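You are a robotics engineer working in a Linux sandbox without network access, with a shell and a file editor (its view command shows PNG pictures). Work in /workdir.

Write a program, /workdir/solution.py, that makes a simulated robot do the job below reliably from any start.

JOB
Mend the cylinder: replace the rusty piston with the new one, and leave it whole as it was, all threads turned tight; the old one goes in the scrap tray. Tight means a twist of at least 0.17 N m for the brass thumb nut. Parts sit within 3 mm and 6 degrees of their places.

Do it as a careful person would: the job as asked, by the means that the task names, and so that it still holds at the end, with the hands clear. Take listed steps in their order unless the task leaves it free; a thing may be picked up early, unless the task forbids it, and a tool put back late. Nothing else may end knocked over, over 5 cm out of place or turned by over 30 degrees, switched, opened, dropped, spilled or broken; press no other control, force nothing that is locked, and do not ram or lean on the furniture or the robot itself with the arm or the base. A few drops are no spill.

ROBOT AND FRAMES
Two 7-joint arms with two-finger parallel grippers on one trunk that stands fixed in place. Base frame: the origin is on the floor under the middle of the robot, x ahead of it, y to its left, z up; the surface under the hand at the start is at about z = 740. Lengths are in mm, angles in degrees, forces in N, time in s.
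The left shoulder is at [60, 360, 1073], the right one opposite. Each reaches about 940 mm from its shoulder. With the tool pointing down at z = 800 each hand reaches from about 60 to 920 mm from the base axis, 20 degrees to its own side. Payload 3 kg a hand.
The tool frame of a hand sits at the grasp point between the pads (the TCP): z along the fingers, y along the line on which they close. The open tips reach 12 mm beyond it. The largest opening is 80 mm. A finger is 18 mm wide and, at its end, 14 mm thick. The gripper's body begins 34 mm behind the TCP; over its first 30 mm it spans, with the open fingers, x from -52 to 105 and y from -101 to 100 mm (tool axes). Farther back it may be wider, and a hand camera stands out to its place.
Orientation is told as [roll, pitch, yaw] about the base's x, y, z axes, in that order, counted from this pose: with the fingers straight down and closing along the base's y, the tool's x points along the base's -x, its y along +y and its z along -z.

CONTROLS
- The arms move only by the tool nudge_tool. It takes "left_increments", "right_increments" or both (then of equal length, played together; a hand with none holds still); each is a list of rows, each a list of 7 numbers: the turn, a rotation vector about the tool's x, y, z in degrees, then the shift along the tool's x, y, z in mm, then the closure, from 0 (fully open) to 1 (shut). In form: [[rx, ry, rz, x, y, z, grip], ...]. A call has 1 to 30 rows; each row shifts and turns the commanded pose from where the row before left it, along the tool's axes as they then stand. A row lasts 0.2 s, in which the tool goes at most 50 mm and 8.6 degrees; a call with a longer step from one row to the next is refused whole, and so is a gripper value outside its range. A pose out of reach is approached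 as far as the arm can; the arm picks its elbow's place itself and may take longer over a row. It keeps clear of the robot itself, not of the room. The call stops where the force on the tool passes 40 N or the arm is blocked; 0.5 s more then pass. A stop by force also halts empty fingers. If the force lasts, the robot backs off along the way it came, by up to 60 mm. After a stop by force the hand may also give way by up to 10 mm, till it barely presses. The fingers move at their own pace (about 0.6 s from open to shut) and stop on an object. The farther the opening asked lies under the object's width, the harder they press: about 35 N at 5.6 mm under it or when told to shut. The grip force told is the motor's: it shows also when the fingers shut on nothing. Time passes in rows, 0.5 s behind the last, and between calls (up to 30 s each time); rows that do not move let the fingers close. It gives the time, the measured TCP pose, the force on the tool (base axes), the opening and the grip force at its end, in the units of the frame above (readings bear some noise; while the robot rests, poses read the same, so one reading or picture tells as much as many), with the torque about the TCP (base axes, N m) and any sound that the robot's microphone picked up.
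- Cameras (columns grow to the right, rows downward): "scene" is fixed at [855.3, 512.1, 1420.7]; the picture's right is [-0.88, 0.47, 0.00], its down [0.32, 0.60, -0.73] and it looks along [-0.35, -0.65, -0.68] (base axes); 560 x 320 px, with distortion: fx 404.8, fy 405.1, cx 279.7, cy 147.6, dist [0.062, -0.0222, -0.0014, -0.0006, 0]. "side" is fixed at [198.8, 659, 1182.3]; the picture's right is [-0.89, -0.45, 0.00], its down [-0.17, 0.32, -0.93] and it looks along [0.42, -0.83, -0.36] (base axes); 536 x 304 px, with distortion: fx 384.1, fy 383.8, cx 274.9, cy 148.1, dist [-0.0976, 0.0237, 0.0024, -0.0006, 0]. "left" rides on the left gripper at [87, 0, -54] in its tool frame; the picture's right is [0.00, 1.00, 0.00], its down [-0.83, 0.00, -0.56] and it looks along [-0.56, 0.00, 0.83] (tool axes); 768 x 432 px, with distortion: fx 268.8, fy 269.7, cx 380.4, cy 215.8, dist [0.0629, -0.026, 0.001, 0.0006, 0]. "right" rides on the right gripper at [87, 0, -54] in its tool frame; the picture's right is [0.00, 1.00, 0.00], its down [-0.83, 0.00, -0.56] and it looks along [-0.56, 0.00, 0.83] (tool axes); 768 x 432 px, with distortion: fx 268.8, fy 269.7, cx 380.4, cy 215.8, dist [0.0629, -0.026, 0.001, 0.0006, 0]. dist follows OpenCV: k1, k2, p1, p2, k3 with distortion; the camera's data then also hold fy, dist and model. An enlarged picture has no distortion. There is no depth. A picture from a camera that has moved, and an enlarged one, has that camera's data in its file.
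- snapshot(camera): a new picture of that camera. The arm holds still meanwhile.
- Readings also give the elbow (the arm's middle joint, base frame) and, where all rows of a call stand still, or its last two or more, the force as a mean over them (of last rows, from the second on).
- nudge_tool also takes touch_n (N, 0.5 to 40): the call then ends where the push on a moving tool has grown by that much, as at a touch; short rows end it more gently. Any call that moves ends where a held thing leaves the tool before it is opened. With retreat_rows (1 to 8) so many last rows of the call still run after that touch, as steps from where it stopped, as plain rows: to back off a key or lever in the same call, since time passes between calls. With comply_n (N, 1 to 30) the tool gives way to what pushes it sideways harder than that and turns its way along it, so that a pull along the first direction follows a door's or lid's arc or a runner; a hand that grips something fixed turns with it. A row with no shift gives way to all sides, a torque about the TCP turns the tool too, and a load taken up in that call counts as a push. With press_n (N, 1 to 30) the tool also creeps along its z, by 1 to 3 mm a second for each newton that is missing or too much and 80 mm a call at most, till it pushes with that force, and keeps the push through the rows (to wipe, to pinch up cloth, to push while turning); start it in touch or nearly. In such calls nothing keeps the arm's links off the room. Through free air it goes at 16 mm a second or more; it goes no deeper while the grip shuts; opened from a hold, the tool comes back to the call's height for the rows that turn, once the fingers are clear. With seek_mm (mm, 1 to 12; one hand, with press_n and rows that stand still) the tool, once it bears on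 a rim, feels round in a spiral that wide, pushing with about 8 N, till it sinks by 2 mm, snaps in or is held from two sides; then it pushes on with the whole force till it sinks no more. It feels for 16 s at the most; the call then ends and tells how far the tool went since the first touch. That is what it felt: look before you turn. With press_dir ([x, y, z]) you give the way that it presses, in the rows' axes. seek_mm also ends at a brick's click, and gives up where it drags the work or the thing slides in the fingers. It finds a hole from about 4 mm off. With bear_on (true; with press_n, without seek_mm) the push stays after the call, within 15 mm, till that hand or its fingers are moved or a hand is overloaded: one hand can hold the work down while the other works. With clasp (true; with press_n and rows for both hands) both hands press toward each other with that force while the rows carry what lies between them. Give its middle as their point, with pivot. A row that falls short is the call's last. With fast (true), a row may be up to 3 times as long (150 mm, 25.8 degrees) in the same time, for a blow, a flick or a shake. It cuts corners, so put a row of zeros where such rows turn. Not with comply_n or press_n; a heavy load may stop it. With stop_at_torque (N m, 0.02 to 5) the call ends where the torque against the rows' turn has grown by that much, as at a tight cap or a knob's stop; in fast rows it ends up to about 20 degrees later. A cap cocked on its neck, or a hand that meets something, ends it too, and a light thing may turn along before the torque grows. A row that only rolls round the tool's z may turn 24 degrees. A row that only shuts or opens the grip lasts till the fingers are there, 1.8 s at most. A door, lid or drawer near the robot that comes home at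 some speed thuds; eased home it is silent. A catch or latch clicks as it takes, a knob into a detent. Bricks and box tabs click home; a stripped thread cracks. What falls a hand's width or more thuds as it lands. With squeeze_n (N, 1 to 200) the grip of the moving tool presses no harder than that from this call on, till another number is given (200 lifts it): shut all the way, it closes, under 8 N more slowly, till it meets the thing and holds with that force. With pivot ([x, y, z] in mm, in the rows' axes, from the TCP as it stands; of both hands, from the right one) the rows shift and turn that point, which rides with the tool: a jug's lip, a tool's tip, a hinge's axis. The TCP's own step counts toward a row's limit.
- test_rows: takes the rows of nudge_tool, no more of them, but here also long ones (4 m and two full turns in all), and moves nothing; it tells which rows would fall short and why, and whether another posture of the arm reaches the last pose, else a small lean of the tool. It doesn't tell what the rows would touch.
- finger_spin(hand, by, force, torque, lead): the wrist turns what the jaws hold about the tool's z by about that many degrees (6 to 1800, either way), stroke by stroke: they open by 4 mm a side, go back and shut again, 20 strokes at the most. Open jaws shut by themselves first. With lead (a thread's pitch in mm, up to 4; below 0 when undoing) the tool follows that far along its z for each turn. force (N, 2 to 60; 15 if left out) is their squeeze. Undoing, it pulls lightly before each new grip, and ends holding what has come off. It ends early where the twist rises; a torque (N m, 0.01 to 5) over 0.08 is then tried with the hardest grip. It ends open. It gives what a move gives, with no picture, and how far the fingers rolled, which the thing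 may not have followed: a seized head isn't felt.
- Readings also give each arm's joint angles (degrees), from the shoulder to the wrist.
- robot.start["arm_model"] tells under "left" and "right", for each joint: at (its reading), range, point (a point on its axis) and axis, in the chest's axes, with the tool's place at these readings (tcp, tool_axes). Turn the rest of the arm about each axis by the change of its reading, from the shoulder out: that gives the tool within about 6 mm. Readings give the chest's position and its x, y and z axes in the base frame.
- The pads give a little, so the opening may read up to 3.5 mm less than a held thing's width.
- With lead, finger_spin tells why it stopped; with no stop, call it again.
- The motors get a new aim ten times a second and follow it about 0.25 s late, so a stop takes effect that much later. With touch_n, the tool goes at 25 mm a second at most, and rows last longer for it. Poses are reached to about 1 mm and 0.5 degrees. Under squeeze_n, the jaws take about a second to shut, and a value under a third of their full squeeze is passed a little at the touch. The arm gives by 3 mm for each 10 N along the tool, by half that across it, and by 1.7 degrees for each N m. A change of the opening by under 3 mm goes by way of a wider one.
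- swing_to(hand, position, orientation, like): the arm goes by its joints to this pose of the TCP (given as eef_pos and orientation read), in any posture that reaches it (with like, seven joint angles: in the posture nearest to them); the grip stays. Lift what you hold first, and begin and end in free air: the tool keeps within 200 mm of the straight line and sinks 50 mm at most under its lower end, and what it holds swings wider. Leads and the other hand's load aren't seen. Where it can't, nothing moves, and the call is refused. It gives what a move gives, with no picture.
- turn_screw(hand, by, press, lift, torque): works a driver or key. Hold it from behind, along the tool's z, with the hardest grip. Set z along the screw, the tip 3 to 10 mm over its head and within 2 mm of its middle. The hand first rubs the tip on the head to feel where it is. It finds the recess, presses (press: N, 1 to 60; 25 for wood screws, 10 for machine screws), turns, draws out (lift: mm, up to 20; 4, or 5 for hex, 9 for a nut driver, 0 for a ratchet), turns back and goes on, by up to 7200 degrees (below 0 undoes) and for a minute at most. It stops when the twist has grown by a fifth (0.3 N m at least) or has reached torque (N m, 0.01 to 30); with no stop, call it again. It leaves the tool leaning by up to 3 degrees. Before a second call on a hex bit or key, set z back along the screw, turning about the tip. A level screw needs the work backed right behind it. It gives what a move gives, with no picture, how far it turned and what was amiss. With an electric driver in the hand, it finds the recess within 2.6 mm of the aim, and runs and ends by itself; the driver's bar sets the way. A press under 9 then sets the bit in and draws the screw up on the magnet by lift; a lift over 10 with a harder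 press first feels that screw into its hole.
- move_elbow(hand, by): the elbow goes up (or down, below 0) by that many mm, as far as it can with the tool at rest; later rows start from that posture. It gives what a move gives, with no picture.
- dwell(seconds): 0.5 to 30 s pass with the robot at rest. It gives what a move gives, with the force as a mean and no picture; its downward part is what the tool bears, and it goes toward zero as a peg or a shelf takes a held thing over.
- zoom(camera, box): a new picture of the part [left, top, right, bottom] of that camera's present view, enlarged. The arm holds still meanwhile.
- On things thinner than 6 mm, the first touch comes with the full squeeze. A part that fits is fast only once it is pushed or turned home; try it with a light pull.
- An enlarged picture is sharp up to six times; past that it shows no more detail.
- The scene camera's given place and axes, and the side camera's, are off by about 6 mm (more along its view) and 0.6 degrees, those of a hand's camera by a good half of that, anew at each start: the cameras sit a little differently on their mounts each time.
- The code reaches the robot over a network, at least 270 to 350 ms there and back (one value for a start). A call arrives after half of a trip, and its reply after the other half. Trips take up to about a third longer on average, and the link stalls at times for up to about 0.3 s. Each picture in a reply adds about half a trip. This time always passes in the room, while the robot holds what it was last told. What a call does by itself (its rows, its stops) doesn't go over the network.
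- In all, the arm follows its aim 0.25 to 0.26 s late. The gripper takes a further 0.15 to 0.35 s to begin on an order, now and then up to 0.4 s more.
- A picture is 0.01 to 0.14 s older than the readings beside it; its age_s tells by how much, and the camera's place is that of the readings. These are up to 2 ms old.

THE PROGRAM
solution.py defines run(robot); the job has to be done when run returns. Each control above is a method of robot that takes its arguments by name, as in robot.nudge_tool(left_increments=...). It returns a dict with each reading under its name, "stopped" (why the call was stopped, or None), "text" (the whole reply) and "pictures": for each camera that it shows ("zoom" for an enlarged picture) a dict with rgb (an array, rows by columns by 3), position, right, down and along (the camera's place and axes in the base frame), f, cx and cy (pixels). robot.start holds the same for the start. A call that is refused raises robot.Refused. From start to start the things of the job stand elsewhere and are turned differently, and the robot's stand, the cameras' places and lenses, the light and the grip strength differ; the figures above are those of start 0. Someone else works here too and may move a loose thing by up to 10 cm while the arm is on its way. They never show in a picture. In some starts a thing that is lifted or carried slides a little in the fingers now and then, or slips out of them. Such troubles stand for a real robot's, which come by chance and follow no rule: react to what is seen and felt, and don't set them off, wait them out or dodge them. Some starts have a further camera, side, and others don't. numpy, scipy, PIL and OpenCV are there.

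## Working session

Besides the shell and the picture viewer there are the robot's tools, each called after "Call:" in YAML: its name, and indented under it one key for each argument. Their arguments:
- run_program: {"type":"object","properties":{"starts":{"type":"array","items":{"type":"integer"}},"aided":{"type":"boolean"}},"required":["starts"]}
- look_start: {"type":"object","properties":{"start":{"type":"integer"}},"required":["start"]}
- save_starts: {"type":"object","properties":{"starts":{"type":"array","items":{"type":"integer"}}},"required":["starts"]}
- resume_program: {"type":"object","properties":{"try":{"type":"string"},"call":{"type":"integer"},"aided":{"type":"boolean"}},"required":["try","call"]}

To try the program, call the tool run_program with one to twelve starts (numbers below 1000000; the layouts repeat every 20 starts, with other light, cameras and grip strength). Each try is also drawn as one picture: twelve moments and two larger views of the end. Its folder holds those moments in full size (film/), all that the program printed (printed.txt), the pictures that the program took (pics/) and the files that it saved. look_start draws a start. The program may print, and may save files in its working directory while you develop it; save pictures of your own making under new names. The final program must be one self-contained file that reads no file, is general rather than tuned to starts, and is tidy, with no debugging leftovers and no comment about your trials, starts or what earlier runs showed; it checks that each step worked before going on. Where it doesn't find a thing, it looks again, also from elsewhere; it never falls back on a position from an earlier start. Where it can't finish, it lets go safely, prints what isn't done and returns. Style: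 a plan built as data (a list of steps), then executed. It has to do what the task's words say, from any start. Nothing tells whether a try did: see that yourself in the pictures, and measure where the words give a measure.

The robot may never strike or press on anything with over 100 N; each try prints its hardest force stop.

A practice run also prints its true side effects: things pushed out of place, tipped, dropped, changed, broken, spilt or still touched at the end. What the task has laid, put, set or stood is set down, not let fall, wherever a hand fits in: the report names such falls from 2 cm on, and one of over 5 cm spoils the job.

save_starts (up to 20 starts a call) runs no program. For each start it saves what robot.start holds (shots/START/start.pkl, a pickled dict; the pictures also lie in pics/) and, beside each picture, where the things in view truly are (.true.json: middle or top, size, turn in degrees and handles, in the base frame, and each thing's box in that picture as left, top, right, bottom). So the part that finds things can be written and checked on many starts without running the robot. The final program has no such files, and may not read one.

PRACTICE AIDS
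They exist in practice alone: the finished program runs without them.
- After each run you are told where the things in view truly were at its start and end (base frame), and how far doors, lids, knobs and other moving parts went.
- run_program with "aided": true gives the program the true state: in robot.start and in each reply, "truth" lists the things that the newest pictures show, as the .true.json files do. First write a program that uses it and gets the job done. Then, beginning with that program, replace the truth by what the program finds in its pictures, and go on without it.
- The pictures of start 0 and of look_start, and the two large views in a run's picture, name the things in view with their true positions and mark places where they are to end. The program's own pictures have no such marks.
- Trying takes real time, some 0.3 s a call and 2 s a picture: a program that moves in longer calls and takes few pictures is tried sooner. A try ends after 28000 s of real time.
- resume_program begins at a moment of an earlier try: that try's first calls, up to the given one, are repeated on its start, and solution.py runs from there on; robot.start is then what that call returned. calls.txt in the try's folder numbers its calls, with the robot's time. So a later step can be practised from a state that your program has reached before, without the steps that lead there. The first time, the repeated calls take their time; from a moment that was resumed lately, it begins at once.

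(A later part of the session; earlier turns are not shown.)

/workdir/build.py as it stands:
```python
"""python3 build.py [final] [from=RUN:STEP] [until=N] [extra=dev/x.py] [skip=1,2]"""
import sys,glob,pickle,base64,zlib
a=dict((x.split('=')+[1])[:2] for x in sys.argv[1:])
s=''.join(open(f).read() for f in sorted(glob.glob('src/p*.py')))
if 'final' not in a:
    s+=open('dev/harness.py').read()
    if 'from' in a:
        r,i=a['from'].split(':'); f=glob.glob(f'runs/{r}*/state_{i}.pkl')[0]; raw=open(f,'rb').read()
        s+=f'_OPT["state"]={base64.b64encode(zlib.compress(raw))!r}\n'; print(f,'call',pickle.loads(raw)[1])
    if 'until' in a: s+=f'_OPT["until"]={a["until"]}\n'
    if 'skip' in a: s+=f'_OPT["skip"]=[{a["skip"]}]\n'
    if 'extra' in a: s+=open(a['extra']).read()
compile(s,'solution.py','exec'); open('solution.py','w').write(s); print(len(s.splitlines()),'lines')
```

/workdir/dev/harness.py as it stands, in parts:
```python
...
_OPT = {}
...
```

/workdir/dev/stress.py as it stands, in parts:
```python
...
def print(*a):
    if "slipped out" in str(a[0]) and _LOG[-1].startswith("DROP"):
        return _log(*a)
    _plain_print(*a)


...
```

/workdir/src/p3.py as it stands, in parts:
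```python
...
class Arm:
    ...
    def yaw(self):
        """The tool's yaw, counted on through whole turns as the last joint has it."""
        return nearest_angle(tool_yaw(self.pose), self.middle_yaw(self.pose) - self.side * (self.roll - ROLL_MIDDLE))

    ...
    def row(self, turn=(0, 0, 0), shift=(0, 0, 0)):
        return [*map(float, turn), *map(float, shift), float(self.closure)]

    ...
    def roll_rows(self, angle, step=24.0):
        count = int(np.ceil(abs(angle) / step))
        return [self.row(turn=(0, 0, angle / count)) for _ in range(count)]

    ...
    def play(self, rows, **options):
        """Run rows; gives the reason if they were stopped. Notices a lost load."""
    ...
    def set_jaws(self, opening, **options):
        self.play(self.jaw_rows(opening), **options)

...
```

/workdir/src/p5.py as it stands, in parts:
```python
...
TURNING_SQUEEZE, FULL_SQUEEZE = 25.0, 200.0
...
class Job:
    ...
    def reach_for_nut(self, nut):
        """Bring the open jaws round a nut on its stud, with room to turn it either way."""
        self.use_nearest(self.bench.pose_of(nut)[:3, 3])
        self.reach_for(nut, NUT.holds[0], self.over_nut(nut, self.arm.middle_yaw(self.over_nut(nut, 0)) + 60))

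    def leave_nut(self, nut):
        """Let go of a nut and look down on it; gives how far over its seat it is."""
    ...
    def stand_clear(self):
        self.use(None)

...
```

View /workdir/my/close_029.png

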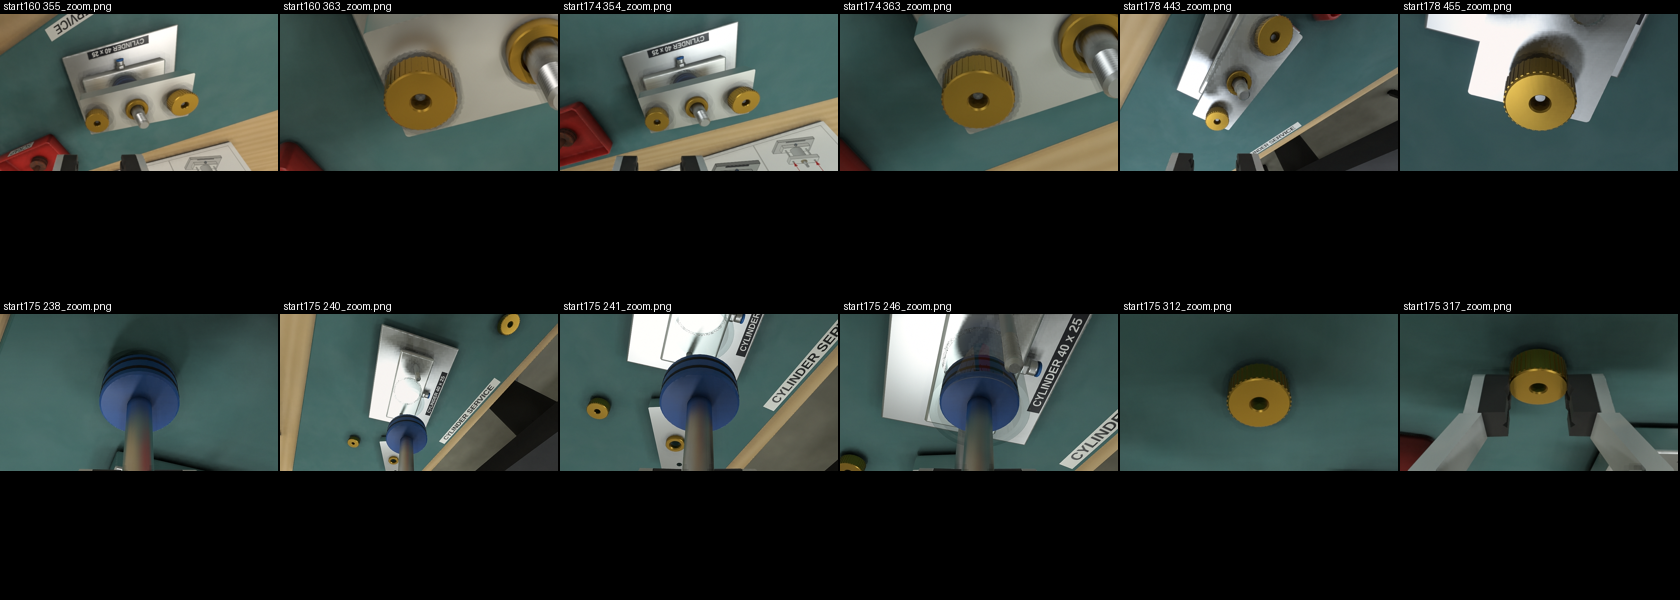

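```bash
cd /workdir && cat dev/stress.py > dev/s2.py && cat >> dev/s2.py <<'EOF'

_OPT["p"], _OPT["seed"] = 0.4, 7


def _after(job):
    out = []
    for nut in job.bench.nuts:
        job.reach_for_nut(nut)
        arm = job.arm
        arm.set_jaws(0, squeeze_n=FULL_SQUEEZE)
        y0, curve = arm.yaw(), []
        for i in range(8):
            arm.play(arm.roll_rows(-1.0, 1.0) + [arm.row()] * 2)
            curve.append(-arm.twist)
        out.append(f"{nut.name} undo-twist " + " ".join(f"{c:.2f}" for c in curve))
        job.leave_nut(nut)
    print("PROBE", " | ".join(out))
    job.stand_clear()


_OPT["after"] = _after
EOF
python3 build.py extra=dev/s2.py
```

```text
2137 lines
```

Call:
run_program:
  starts: [200,202,203,205,206,207,209,210,211,213]
  aided: true

```text
start 200: the program ran to its end; ended at 1051 s after 484 calls; force stops 0; side effects: none; picture: runs/030_start200/film.png
truly, at the start (base frame, mm): demonstration cylinder middle [517.0, 32.0, 805.0], turned -100.0 degrees; new piston middle [601.0, 180.0, 799.0], turned 34.0 degrees; cylinder cover middle [517.0, 32.0, 841.0], turned -100.0 degrees; brass thumb nut middle [525.0, 75.0, 855.0], turned -100.0 degrees; brass thumb nut middle [510.0, -12.0, 855.0], turned -100.0 degrees; rusty piston middle [517.0, 32.0, 833.0], turned -100.0 degrees; scrap tray top [628.0, -216.0, 756.0], turned 93.0 degrees; scrap tray middle [628.0, -216.0, 767.0], turned -87.0 degrees; cylinder service board middle [555.0, 30.0, 746.0], turned -87.0 degrees; cylinder leaflet middle [861.0, 11.0, 873.0], turned -91.0 degrees
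truly, at the end (base frame, mm): demonstration cylinder middle [517.0, 31.0, 805.0], turned -100.0 degrees; new piston middle [517.0, 31.0, 833.0], turned 39.0 degrees; cylinder cover middle [517.0, 31.0, 841.0], turned -100.0 degrees; brass thumb nut middle [525.0, 75.0, 855.0], turned -4.0 degrees; brass thumb nut middle [510.0, -12.0, 855.0], turned 138.0 degrees; rusty piston middle [633.0, -220.0, 769.0], turned -175.0 degrees; scrap tray top [628.0, -216.0, 756.0], turned 93.0 degrees; yellow light sensor middle [494.0, 718.0, 749.0], turned -15.0 degrees
DROP first nut at [-78. -13. 121.]
FOUND #78 first nut at [-311.  121.   13.] tilt 90/93 off 1.0
FOUND #104 first nut at [-175.  -21.   13.] tilt 90/94 off 1.0
FOUND #129 first nut at [-170.  -48.   13.] tilt 90/86 off 0.5
DROP second nut at [186.  -6.  31.]
DROP rusty piston at [114.  74.  81.]
FOUND #240 rusty piston at [ 96. 125.  13.] tilt 101/101 off 1.4
FOUND #265 rusty piston at [228. 157.  17.] tilt 101/100 off 1.8
DROP second nut at [100.  -5. 102.]
PROBE first nut undo-twist 0.09 0.26 0.21 0.21 0.15 0.28 0.21 0.14 | second nut undo-twist 0.04 0.08 0.12 0.06 0.06 0.14 0.04 0.09
FINISHED at call 484

start 202: the program ran to its end; ended at 790 s after 359 calls; force stops 0; side effects: none; picture: runs/030_start202/film.png
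truly, at the start (base frame, mm): demonstration cylinder middle [650.0, 0.0, 805.0], turned -123.0 degrees; new piston middle [678.0, 280.0, 799.0], turned -33.0 degrees; cylinder cover middle [650.0, 0.0, 841.0], turned -123.0 degrees; brass thumb nut middle [674.0, 37.0, 855.0], turned -123.0 degrees; brass thumb nut middle [626.0, -37.0, 855.0], turned -123.0 degrees; rusty piston middle [650.0, 0.0, 833.0], turned -123.0 degrees; scrap tray top [713.0, -235.0, 756.0], turned 91.0 degrees; scrap tray middle [713.0, -235.0, 767.0], turned -89.0 degrees; cylinder service board middle [649.0, 14.0, 746.0], turned -89.0 degrees
truly, at the end (base frame, mm): demonstration cylinder middle [650.0, 0.0, 805.0], turned -123.0 degrees; new piston middle [650.0, 0.0, 833.0], turned -66.0 degrees; cylinder cover middle [589.0, -97.0, 769.0], turned -41.0 degrees; brass thumb nut middle [579.0, 171.0, 759.0], turned -9.0 degrees; brass thumb nut middle [559.0, -122.0, 760.0], turned -2.0 degrees; rusty piston middle [710.0, -234.0, 803.0], turned -134.0 degrees; scrap tray top [713.0, -235.0, 756.0], turned 91.0 degrees
DROP first nut at [-106. -152.   28.]
DROP second nut at [186. -13.  30.]
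DROP cover at [-58. -16. 145.]
FOUND #148 cover at [-0. -0. 89.] tilt 0/0 off 0.5
DROP cover at [  1.  -1. 144.]
FOUND #238 cover at [103.  -3.  18.] tilt 18/19 off 1.7
Setback while trying to fit the cover: the cover slipped out of the fingers.
Setback while trying to fit the cover: the cover slipped out of the fingers.
FOUND #286 cover at [114.   1.  17.] tilt 15/14 off 0.7
Setback while trying to fit the cover: no hand can get at the cover.
FOUND #298 cover at [114.   1.  17.] tilt 15/14 off 0.9
Setback while trying to fit the cover: no hand can get at the cover.
FOUND #310 cover at [114.   1.  17.] tilt 15/14 off 1.0
Setback while trying to fit the cover: no hand can get at the cover.
FOUND #322 cover at [114.   1.  17.] tilt 15/14 off 1.0
Setback while trying to fit the cover: no hand can get at the cover.
FOUND #334 cover at [114.   1.  17.] tilt 15/14 off 0.9
Setback while trying to fit the cover: no hand can get at the cover.
FOUND #346 cover at [114.   1.  17.] tilt 15/15 off 0.9
Setback while trying to fit the cover: no hand can get at the cover.
FOUND #358 cover at [114.   1.  17.] tilt 15/14 off 0.8
Setback while trying to fit the cover: no hand can get at the cover.
Not done from fit the cover

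start 203: the program ran to its end; ended at 833 s after 394 calls; force stops 0; side effects: none; picture: runs/030_start203/film.png
truly, at the start (base frame, mm): demonstration cylinder middle [488.0, 65.0, 805.0], turned -89.0 degrees; new piston middle [607.0, 26.0, 799.0], turned 174.0 degrees; cylinder cover middle [488.0, 65.0, 841.0], turned -89.0 degrees; brass thumb nut middle [487.0, 109.0, 855.0], turned -89.0 degrees; brass thumb nut middle [488.0, 21.0, 855.0], turned -89.0 degrees; rusty piston middle [488.0, 65.0, 833.0], turned -89.0 degrees; scrap tray top [565.0, -270.0, 756.0], turned 91.0 degrees; scrap tray middle [565.0, -270.0, 767.0], turned -89.0 degrees; cylinder service board middle [499.0, -22.0, 746.0], turned -89.0 degrees; cylinder leaflet middle [817.0, 206.0, 873.0], turned -90.0 degrees
truly, at the end (base frame, mm): demonstration cylinder middle [487.0, 65.0, 805.0], turned -89.0 degrees; new piston middle [487.0, 64.0, 833.0], turned 174.0 degrees; cylinder cover middle [488.0, 64.0, 841.0], turned -89.0 degrees; brass thumb nut middle [486.0, 109.0, 855.0], turned 145.0 degrees; brass thumb nut middle [488.0, 21.0, 855.0], turned 22.0 degrees; rusty piston middle [565.0, -271.0, 803.0], turned -102.0 degrees; scrap tray top [565.0, -270.0, 756.0], turned 91.0 degrees
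DROP second nut at [168.  23.  69.]
DROP rusty piston at [-262.  -58.   71.]
PROBE first nut undo-twist 0.22 0.26 0.14 0.17 0.24 0.04 0.11 0.15 | second nut undo-twist 0.21 0.14 0.06 0.17 0.11 0.12 0.10 0.11
FINISHED at call 394

start 205: the program ran to its end; ended at 1528 s after 717 calls; force stops 0; side effects: none; picture: runs/030_start205/film.png
truly, at the start (base frame, mm): demonstration cylinder middle [545.0, 12.0, 805.0], turned -59.0 degrees; new piston middle [702.0, -30.0, 799.0], turned 45.0 degrees; cylinder cover middle [545.0, 12.0, 841.0], turned -59.0 degrees; brass thumb nut middle [522.0, 50.0, 855.0], turned -59.0 degrees; brass thumb nut middle [567.0, -26.0, 855.0], turned -59.0 degrees; rusty piston middle [545.0, 12.0, 833.0], turned -59.0 degrees; scrap tray top [622.0, -273.0, 756.0], turned 91.0 degrees; scrap tray middle [622.0, -273.0, 767.0], turned -89.0 degrees; cylinder service board middle [556.0, -24.0, 746.0], turned -89.0 degrees
truly, at the end (base frame, mm): demonstration cylinder middle [545.0, 12.0, 805.0], turned -59.0 degrees; new piston middle [545.0, 12.0, 833.0], turned 45.0 degrees; cylinder cover middle [545.0, 12.0, 841.0], turned -59.0 degrees; brass thumb nut middle [522.0, 50.0, 855.0], turned 84.0 degrees; brass thumb nut middle [567.0, -26.0, 855.0], turned 157.0 degrees; rusty piston middle [619.0, -274.0, 803.0], turned -83.0 degrees; scrap tray top [622.0, -273.0, 756.0], turned 91.0 degrees
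DROP first nut at [-98.   4. 105.]
FOUND #81 first nut at [-108.    2.    7.] tilt 180/180 off 1.0
DROP second nut at [108. -66.  81.]
DROP cover at [ 80. -57. 142.]
FOUND #213 cover at [ 95. -90.  13.] tilt 180/180 off 0.7
FOUND #225 cover at [ 95. -90.  13.] tilt 180/180 off 0.9
DROP rusty piston at [-152.   43.   83.]
Setback while trying to screw on the first nut: the first nut slipped out of the fingers.
DROP first nut at [-43.   3. 146.]
FOUND #432 first nut at [-49.  37.  26.] tilt 39/37 off 1.5
Setback while trying to screw on the first nut: the first nut is not as it was last seen.
FOUND #450 first nut at [-49.  37.  26.] tilt 39/38 off 1.4
Setback while trying to screw on the first nut: the first nut is not as it was last seen.
FOUND #467 first nut at [-49.  37.  26.] tilt 39/39 off 1.5
Setback while trying to screw on the first nut: the first nut is not as it was last seen.
FOUND #484 first nut at [-49.  37.  26.] tilt 39/36 off 1.3
Setback while trying to screw on the first nut: the first nut is not as it was last seen.
FOUND #501 first nut at [-49.  37.  26.] tilt 39/38 off 1.3
Setback while trying to screw on the first nut: the first nut is not as it was last seen.
FOUND #518 first nut at [-49.  37.  26.] tilt 39/37 off 1.5
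Setback while trying to screw on the first nut: the first nut is not as it was last seen.
FOUND #535 first nut at [-49.  37.  26.] tilt 39/39 off 1.4
PROBE first nut undo-twist 0.18 0.10 0.22 0.25 0.16 0.16 0.14 0.14 | second nut undo-twist 0.08 0.11 0.07 0.07 -0.02 0.04 -0.02 -0.02
FINISHED at call 717

start 206: the program ran to its end; ended at 745 s after 377 calls; force stops 2, the hardest at 40 N; side effects: none; picture: runs/030_start206/film.png
truly, at the start (base frame, mm): demonstration cylinder middle [541.0, 241.0, 805.0], turned -99.0 degrees; new piston middle [598.0, 386.0, 799.0], turned -10.0 degrees; cylinder cover middle [541.0, 241.0, 841.0], turned -99.0 degrees; brass thumb nut middle [548.0, 284.0, 855.0], turned -99.0 degrees; brass thumb nut middle [534.0, 197.0, 855.0], turned -99.0 degrees; rusty piston middle [541.0, 241.0, 833.0], turned -99.0 degrees; scrap tray top [565.0, -82.0, 756.0], turned 92.0 degrees; scrap tray middle [565.0, -82.0, 767.0], turned -88.0 degrees; cylinder service board middle [495.0, 165.0, 746.0], turned -88.0 degrees
truly, at the end (base frame, mm): demonstration cylinder middle [541.0, 241.0, 805.0], turned -99.0 degrees; new piston middle [541.0, 242.0, 833.0], turned -17.0 degrees; cylinder cover middle [541.0, 242.0, 841.0], turned -100.0 degrees; brass thumb nut middle [379.0, 351.0, 759.0], turned 39.0 degrees; brass thumb nut middle [519.0, 69.0, 759.0], turned -2.0 degrees; rusty piston middle [564.0, -80.0, 803.0], turned -103.0 degrees; scrap tray top [565.0, -82.0, 756.0], turned 92.0 degrees; cylinder service board middle [495.0, 165.0, 746.0], turned -88.0 degrees
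DROP first nut at [  6.  22. 146.]
FOUND #81 first nut at [-44.   0. 109.] tilt 0/0 off 1.8
Setback while trying to take off the first nut: the first nut slipped out of the fingers.
DROP new piston at [-19.   6. 148.]
FOUND #256 new piston at [-79.  18.  63.] tilt 0/0 off 0.1
Setback while trying to screw on the first nut: the right arm did not get where it was going.
Setback while trying to screw on the first nut: the right arm did not get where it was going.
Setback while trying to screw on the first nut: the right arm did not get where it was going.
Setback while trying to screw on the first nut: the right arm did not get where it was going.
Setback while trying to screw on the first nut: the right arm did not get where it was going.
Setback while trying to screw on the first nut: the right arm did not get where it was going.
Setback while trying to screw on the first nut: the right arm did not get where it was going.
Setback while trying to screw on the first nut: the right arm did not get where it was going.
Setback while trying to screw on the first nut: the right arm did not get where it was going.
Setback while trying to screw on the first nut: the right arm did not get where it was going.
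While stopping: the right arm did not get where it was going
While stopping: the right arm did not get where it was going
Not done from screw on the first nut

start 207: the program ran to its end; ended at 1013 s after 460 calls; force stops 0; side effects: none; picture: runs/030_start207/film.png
truly, at the start (base frame, mm): demonstration cylinder middle [549.0, 111.0, 805.0], turned -137.0 degrees; new piston middle [742.0, 182.0, 799.0], turned -107.0 degrees; cylinder cover middle [549.0, 111.0, 841.0], turned -137.0 degrees; brass thumb nut middle [582.0, 141.0, 855.0], turned -137.0 degrees; brass thumb nut middle [517.0, 82.0, 855.0], turned -137.0 degrees; rusty piston middle [549.0, 111.0, 833.0], turned -137.0 degrees; scrap tray top [649.0, -158.0, 756.0], turned 91.0 degrees; scrap tray middle [649.0, -158.0, 767.0], turned -89.0 degrees; cylinder service board middle [586.0, 92.0, 746.0], turned -89.0 degrees
truly, at the end (base frame, mm): demonstration cylinder middle [549.0, 111.0, 805.0], turned -137.0 degrees; new piston middle [549.0, 111.0, 833.0], turned -140.0 degrees; cylinder cover middle [549.0, 111.0, 841.0], turned -137.0 degrees; brass thumb nut middle [581.0, 141.0, 855.0], turned -8.0 degrees; brass thumb nut middle [517.0, 81.0, 855.0], turned -24.0 degrees; rusty piston middle [645.0, -155.0, 803.0], turned -135.0 degrees; scrap tray top [649.0, -158.0, 756.0], turned 91.0 degrees
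DROP first nut at [-33. 109.  89.]
DROP cover at [ -3.  38. 147.]
FOUND #255 cover at [-16.  84.  18.] tilt 17/17 off 1.0
PROBE first nut undo-twist 0.21 0.09 0.14 0.04 -0.06 0.10 -0.05 -0.01 | second nut undo-twist -0.02 -0.05 0.11 0.08 0.13 0.10 0.16 0.10
FINISHED at call 460

start 209: the program ran to its end; ended at 1128 s after 543 calls; force stops 0; side effects: none; picture: runs/030_start209/film.png
truly, at the start (base frame, mm): demonstration cylinder middle [461.0, -138.0, 805.0], turned -85.0 degrees; new piston middle [602.0, 4.0, 799.0], turned -50.0 degrees; cylinder cover middle [461.0, -138.0, 841.0], turned -85.0 degrees; brass thumb nut middle [457.0, -94.0, 855.0], turned -85.0 degrees; brass thumb nut middle [465.0, -182.0, 855.0], turned -85.0 degrees; rusty piston middle [461.0, -138.0, 833.0], turned -85.0 degrees; scrap tray top [558.0, -344.0, 756.0], turned 92.0 degrees; cylinder leaflet middle [843.0, -48.0, 873.0], turned -86.0 degrees; scrap tray middle [558.0, -344.0, 767.0], turned -88.0 degrees; cylinder service board middle [490.0, -96.0, 746.0], turned -88.0 degrees
truly, at the end (base frame, mm): demonstration cylinder middle [461.0, -138.0, 805.0], turned -85.0 degrees; new piston middle [461.0, -138.0, 833.0], turned -39.0 degrees; cylinder cover middle [461.0, -139.0, 841.0], turned -85.0 degrees; brass thumb nut middle [456.0, -94.0, 855.0], turned -167.0 degrees; brass thumb nut middle [465.0, -182.0, 855.0], turned -19.0 degrees; rusty piston middle [556.0, -345.0, 803.0], turned -89.0 degrees; scrap tray top [558.0, -344.0, 756.0], turned 92.0 degrees; scrap tray middle [558.0, -344.0, 767.0], turned -88.0 degrees
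DROP first nut at [ 99.  32. 121.]
DROP second nut at [116.  -8. 105.]
DROP cover at [185. -49.  57.]
DROP first nut at [ 138. -132.   29.]
DROP second nut at [ 56.   5. 146.]
FOUND #369 second nut at [100.  19.  13.] tilt 90/91 off 1.1
Setback while trying to screw on the second nut: the second nut is not as it was last seen.
PROBE first nut undo-twist 0.06 0.10 0.05 0.13 0.04 0.08 0.10 0.04 | second nut undo-twist 0.07 0.01 0.04 -0.06 -0.08 -0.01 -0.01 0.06
FINISHED at call 543

start 210: the program ran to its end; ended at 1153 s after 565 calls; force stops 0; side effects: none; picture: runs/030_start210/film.png
truly, at the start (base frame, mm): demonstration cylinder middle [528.0, -7.0, 805.0], turned -123.0 degrees; new piston middle [524.0, 248.0, 799.0], turned -93.0 degrees; cylinder cover middle [528.0, -7.0, 841.0], turned -123.0 degrees; brass thumb nut middle [552.0, 29.0, 855.0], turned -123.0 degrees; brass thumb nut middle [504.0, -44.0, 855.0], turned -123.0 degrees; rusty piston middle [528.0, -7.0, 833.0], turned -123.0 degrees; scrap tray top [569.0, -296.0, 756.0], turned 92.0 degrees; scrap tray middle [569.0, -296.0, 767.0], turned -88.0 degrees; cylinder service board middle [500.0, -48.0, 746.0], turned -88.0 degrees; cylinder leaflet middle [845.0, -81.0, 873.0], turned -83.0 degrees
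truly, at the end (base frame, mm): demonstration cylinder middle [528.0, -7.0, 805.0], turned -124.0 degrees; new piston middle [529.0, -7.0, 833.0], turned -112.0 degrees; cylinder cover middle [529.0, -7.0, 841.0], turned -123.0 degrees; brass thumb nut middle [553.0, 29.0, 855.0], turned -95.0 degrees; brass thumb nut middle [504.0, -44.0, 855.0], turned -5.0 degrees; rusty piston middle [567.0, -296.0, 803.0], turned -134.0 degrees; scrap tray top [569.0, -296.0, 756.0], turned 92.0 degrees; yellow light sensor middle [444.0, 618.0, 749.0], turned -15.0 degrees; purple mini valve middle [578.0, 620.0, 749.0], turned 10.0 degrees; scrap tray middle [569.0, -296.0, 767.0], turned -88.0 degrees
DROP new piston at [-180. -122.   53.]
DROP cover at [ -0.  -1. 147.]
FOUND #230 cover at [-19. -88.  17.] tilt 168/168 off 0.8
FOUND #254 cover at [ -98. -169.   13.] tilt 180/180 off 0.8
Setback while trying to fit the cover: the cover does not sit in the fingers as it should.
Setback while trying to screw on the first nut: the first nut is not as it was last seen.
DROP first nut at [-43.  -2. 144.]
FOUND #385 first nut at [-57.  -7. 104.] tilt 3/0 off 0.5
PROBE first nut undo-twist 0.27 0.17 0.11 0.11 0.16 0.23 0.15 0.19 | second nut undo-twist -0.01 -0.11 0.04 -0.04 0.02 0.22 0.25 0.12
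FINISHED at call 565

start 211: the program ran to its end; ended at 726 s after 346 calls; force stops 0; side effects: none; picture: runs/030_start211/film.png
truly, at the start (base frame, mm): demonstration cylinder middle [669.0, 157.0, 805.0], turned -139.0 degrees; new piston middle [677.0, 300.0, 799.0], turned -17.0 degrees; cylinder cover middle [669.0, 157.0, 841.0], turned -139.0 degrees; brass thumb nut middle [702.0, 185.0, 855.0], turned -139.0 degrees; brass thumb nut middle [636.0, 128.0, 855.0], turned -139.0 degrees; rusty piston middle [669.0, 157.0, 833.0], turned -139.0 degrees; scrap tray top [711.0, -70.0, 756.0], turned 89.0 degrees; cylinder service board middle [654.0, 180.0, 746.0], turned -91.0 degrees; scrap tray middle [711.0, -70.0, 767.0], turned -91.0 degrees
truly, at the end (base frame, mm): demonstration cylinder middle [669.0, 157.0, 805.0], turned -139.0 degrees; new piston middle [677.0, 300.0, 799.0], turned -17.0 degrees; cylinder cover middle [669.0, 157.0, 841.0], turned -139.0 degrees; brass thumb nut middle [725.0, 105.0, 765.0], turned -179.0 degrees; brass thumb nut middle [636.0, 128.0, 855.0], turned -139.0 degrees; rusty piston middle [669.0, 157.0, 833.0], turned -139.0 degrees; scrap tray top [712.0, -70.0, 756.0], turned 89.0 degrees
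Setback while trying to take off the first nut: the first nut slipped out of the fingers.
FOUND #90 first nut at [-9. 75. 13.] tilt 90/86 off 3.8
Setback while trying to take off the first nut: no hand can get at the first nut.
FOUND #132 first nut at [-9. 75. 13.] tilt 90/86 off 3.7
Setback while trying to take off the first nut: no hand can get at the first nut.
Setback while trying to take off the first nut: no hand can get at the first nut.
FOUND #191 first nut at [-9. 75. 13.] tilt 90/85 off 4.1
Setback while trying to take off the first nut: no hand can get at the first nut.
Setback while trying to take off the first nut: no hand can get at the first nut.
FOUND #232 first nut at [-9. 75. 13.] tilt 90/86 off 4.1
Setback while trying to take off the first nut: no hand can get at the first nut.
FOUND #281 first nut at [-9. 75. 13.] tilt 90/86 off 3.9
Setback while trying to take off the first nut: no hand can get at the first nut.
Setback while trying to take off the first nut: no hand can get at the first nut.
Setback while trying to take off the first nut: no hand can get at the first nut.
Not done from take off the first nut

start 213: the program ran to its end; ended at 989 s after 479 calls; force stops 0; side effects: none; picture: runs/030_start213/film.png
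truly, at the start (base frame, mm): demonstration cylinder middle [552.0, 22.0, 805.0], turned -90.0 degrees; new piston middle [656.0, -114.0, 799.0], turned 105.0 degrees; cylinder cover middle [552.0, 22.0, 841.0], turned -90.0 degrees; brass thumb nut middle [552.0, 66.0, 855.0], turned -90.0 degrees; brass thumb nut middle [552.0, -22.0, 855.0], turned -90.0 degrees; rusty piston middle [552.0, 22.0, 833.0], turned -90.0 degrees; scrap tray top [682.0, -292.0, 756.0], turned 54.0 degrees; scrap tray middle [682.0, -292.0, 767.0], turned -126.0 degrees; cylinder service board middle [591.0, -157.0, 746.0], turned -88.0 degrees; cylinder leaflet middle [933.0, -84.0, 873.0], turned -99.0 degrees
truly, at the end (base frame, mm): demonstration cylinder middle [551.0, 22.0, 805.0], turned -90.0 degrees; new piston middle [552.0, 22.0, 833.0], turned 104.0 degrees; cylinder cover middle [552.0, 23.0, 841.0], turned 89.0 degrees; brass thumb nut middle [551.0, 66.0, 855.0], turned 19.0 degrees; brass thumb nut middle [551.0, -22.0, 855.0], turned 51.0 degrees; rusty piston middle [679.0, -291.0, 803.0], turned -95.0 degrees; scrap tray top [682.0, -291.0, 756.0], turned 54.0 degrees; yellow light sensor middle [544.0, 618.0, 749.0], turned -15.0 degrees
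DROP cover at [-77.  14. 142.]
FOUND #132 cover at [-97.  26.  21.] tilt 32/32 off 1.2
DROP cover at [-194.   34.   33.]
Setback while trying to fit the cover: the cover slipped out of the fingers.
DROP first nut at [-175.   13.   67.]
PROBE first nut undo-twist 0.09 0.21 0.08 0.10 0.08 0.10 0.10 0.08 | second nut undo-twist 0.07 0.01 -0.08 0.07 0.07 0.12 0.12 0.15
FINISHED at call 479
```

```bash
cd /workdir && python3 build.py final && md5sum solution.py final_029.py && wc -l src/*.py solution.py
```

```text
1872 lines
9c99b35e61cd04b2aa0a00caeaf48fc8  solution.py
9c99b35e61cd04b2aa0a00caeaf48fc8  final_029.py
   239 src/p1.py
   376 src/p2.py
   254 src/p3.py
   399 src/p4.py
   604 src/p5.py
  1872 solution.py
  3744 total
```

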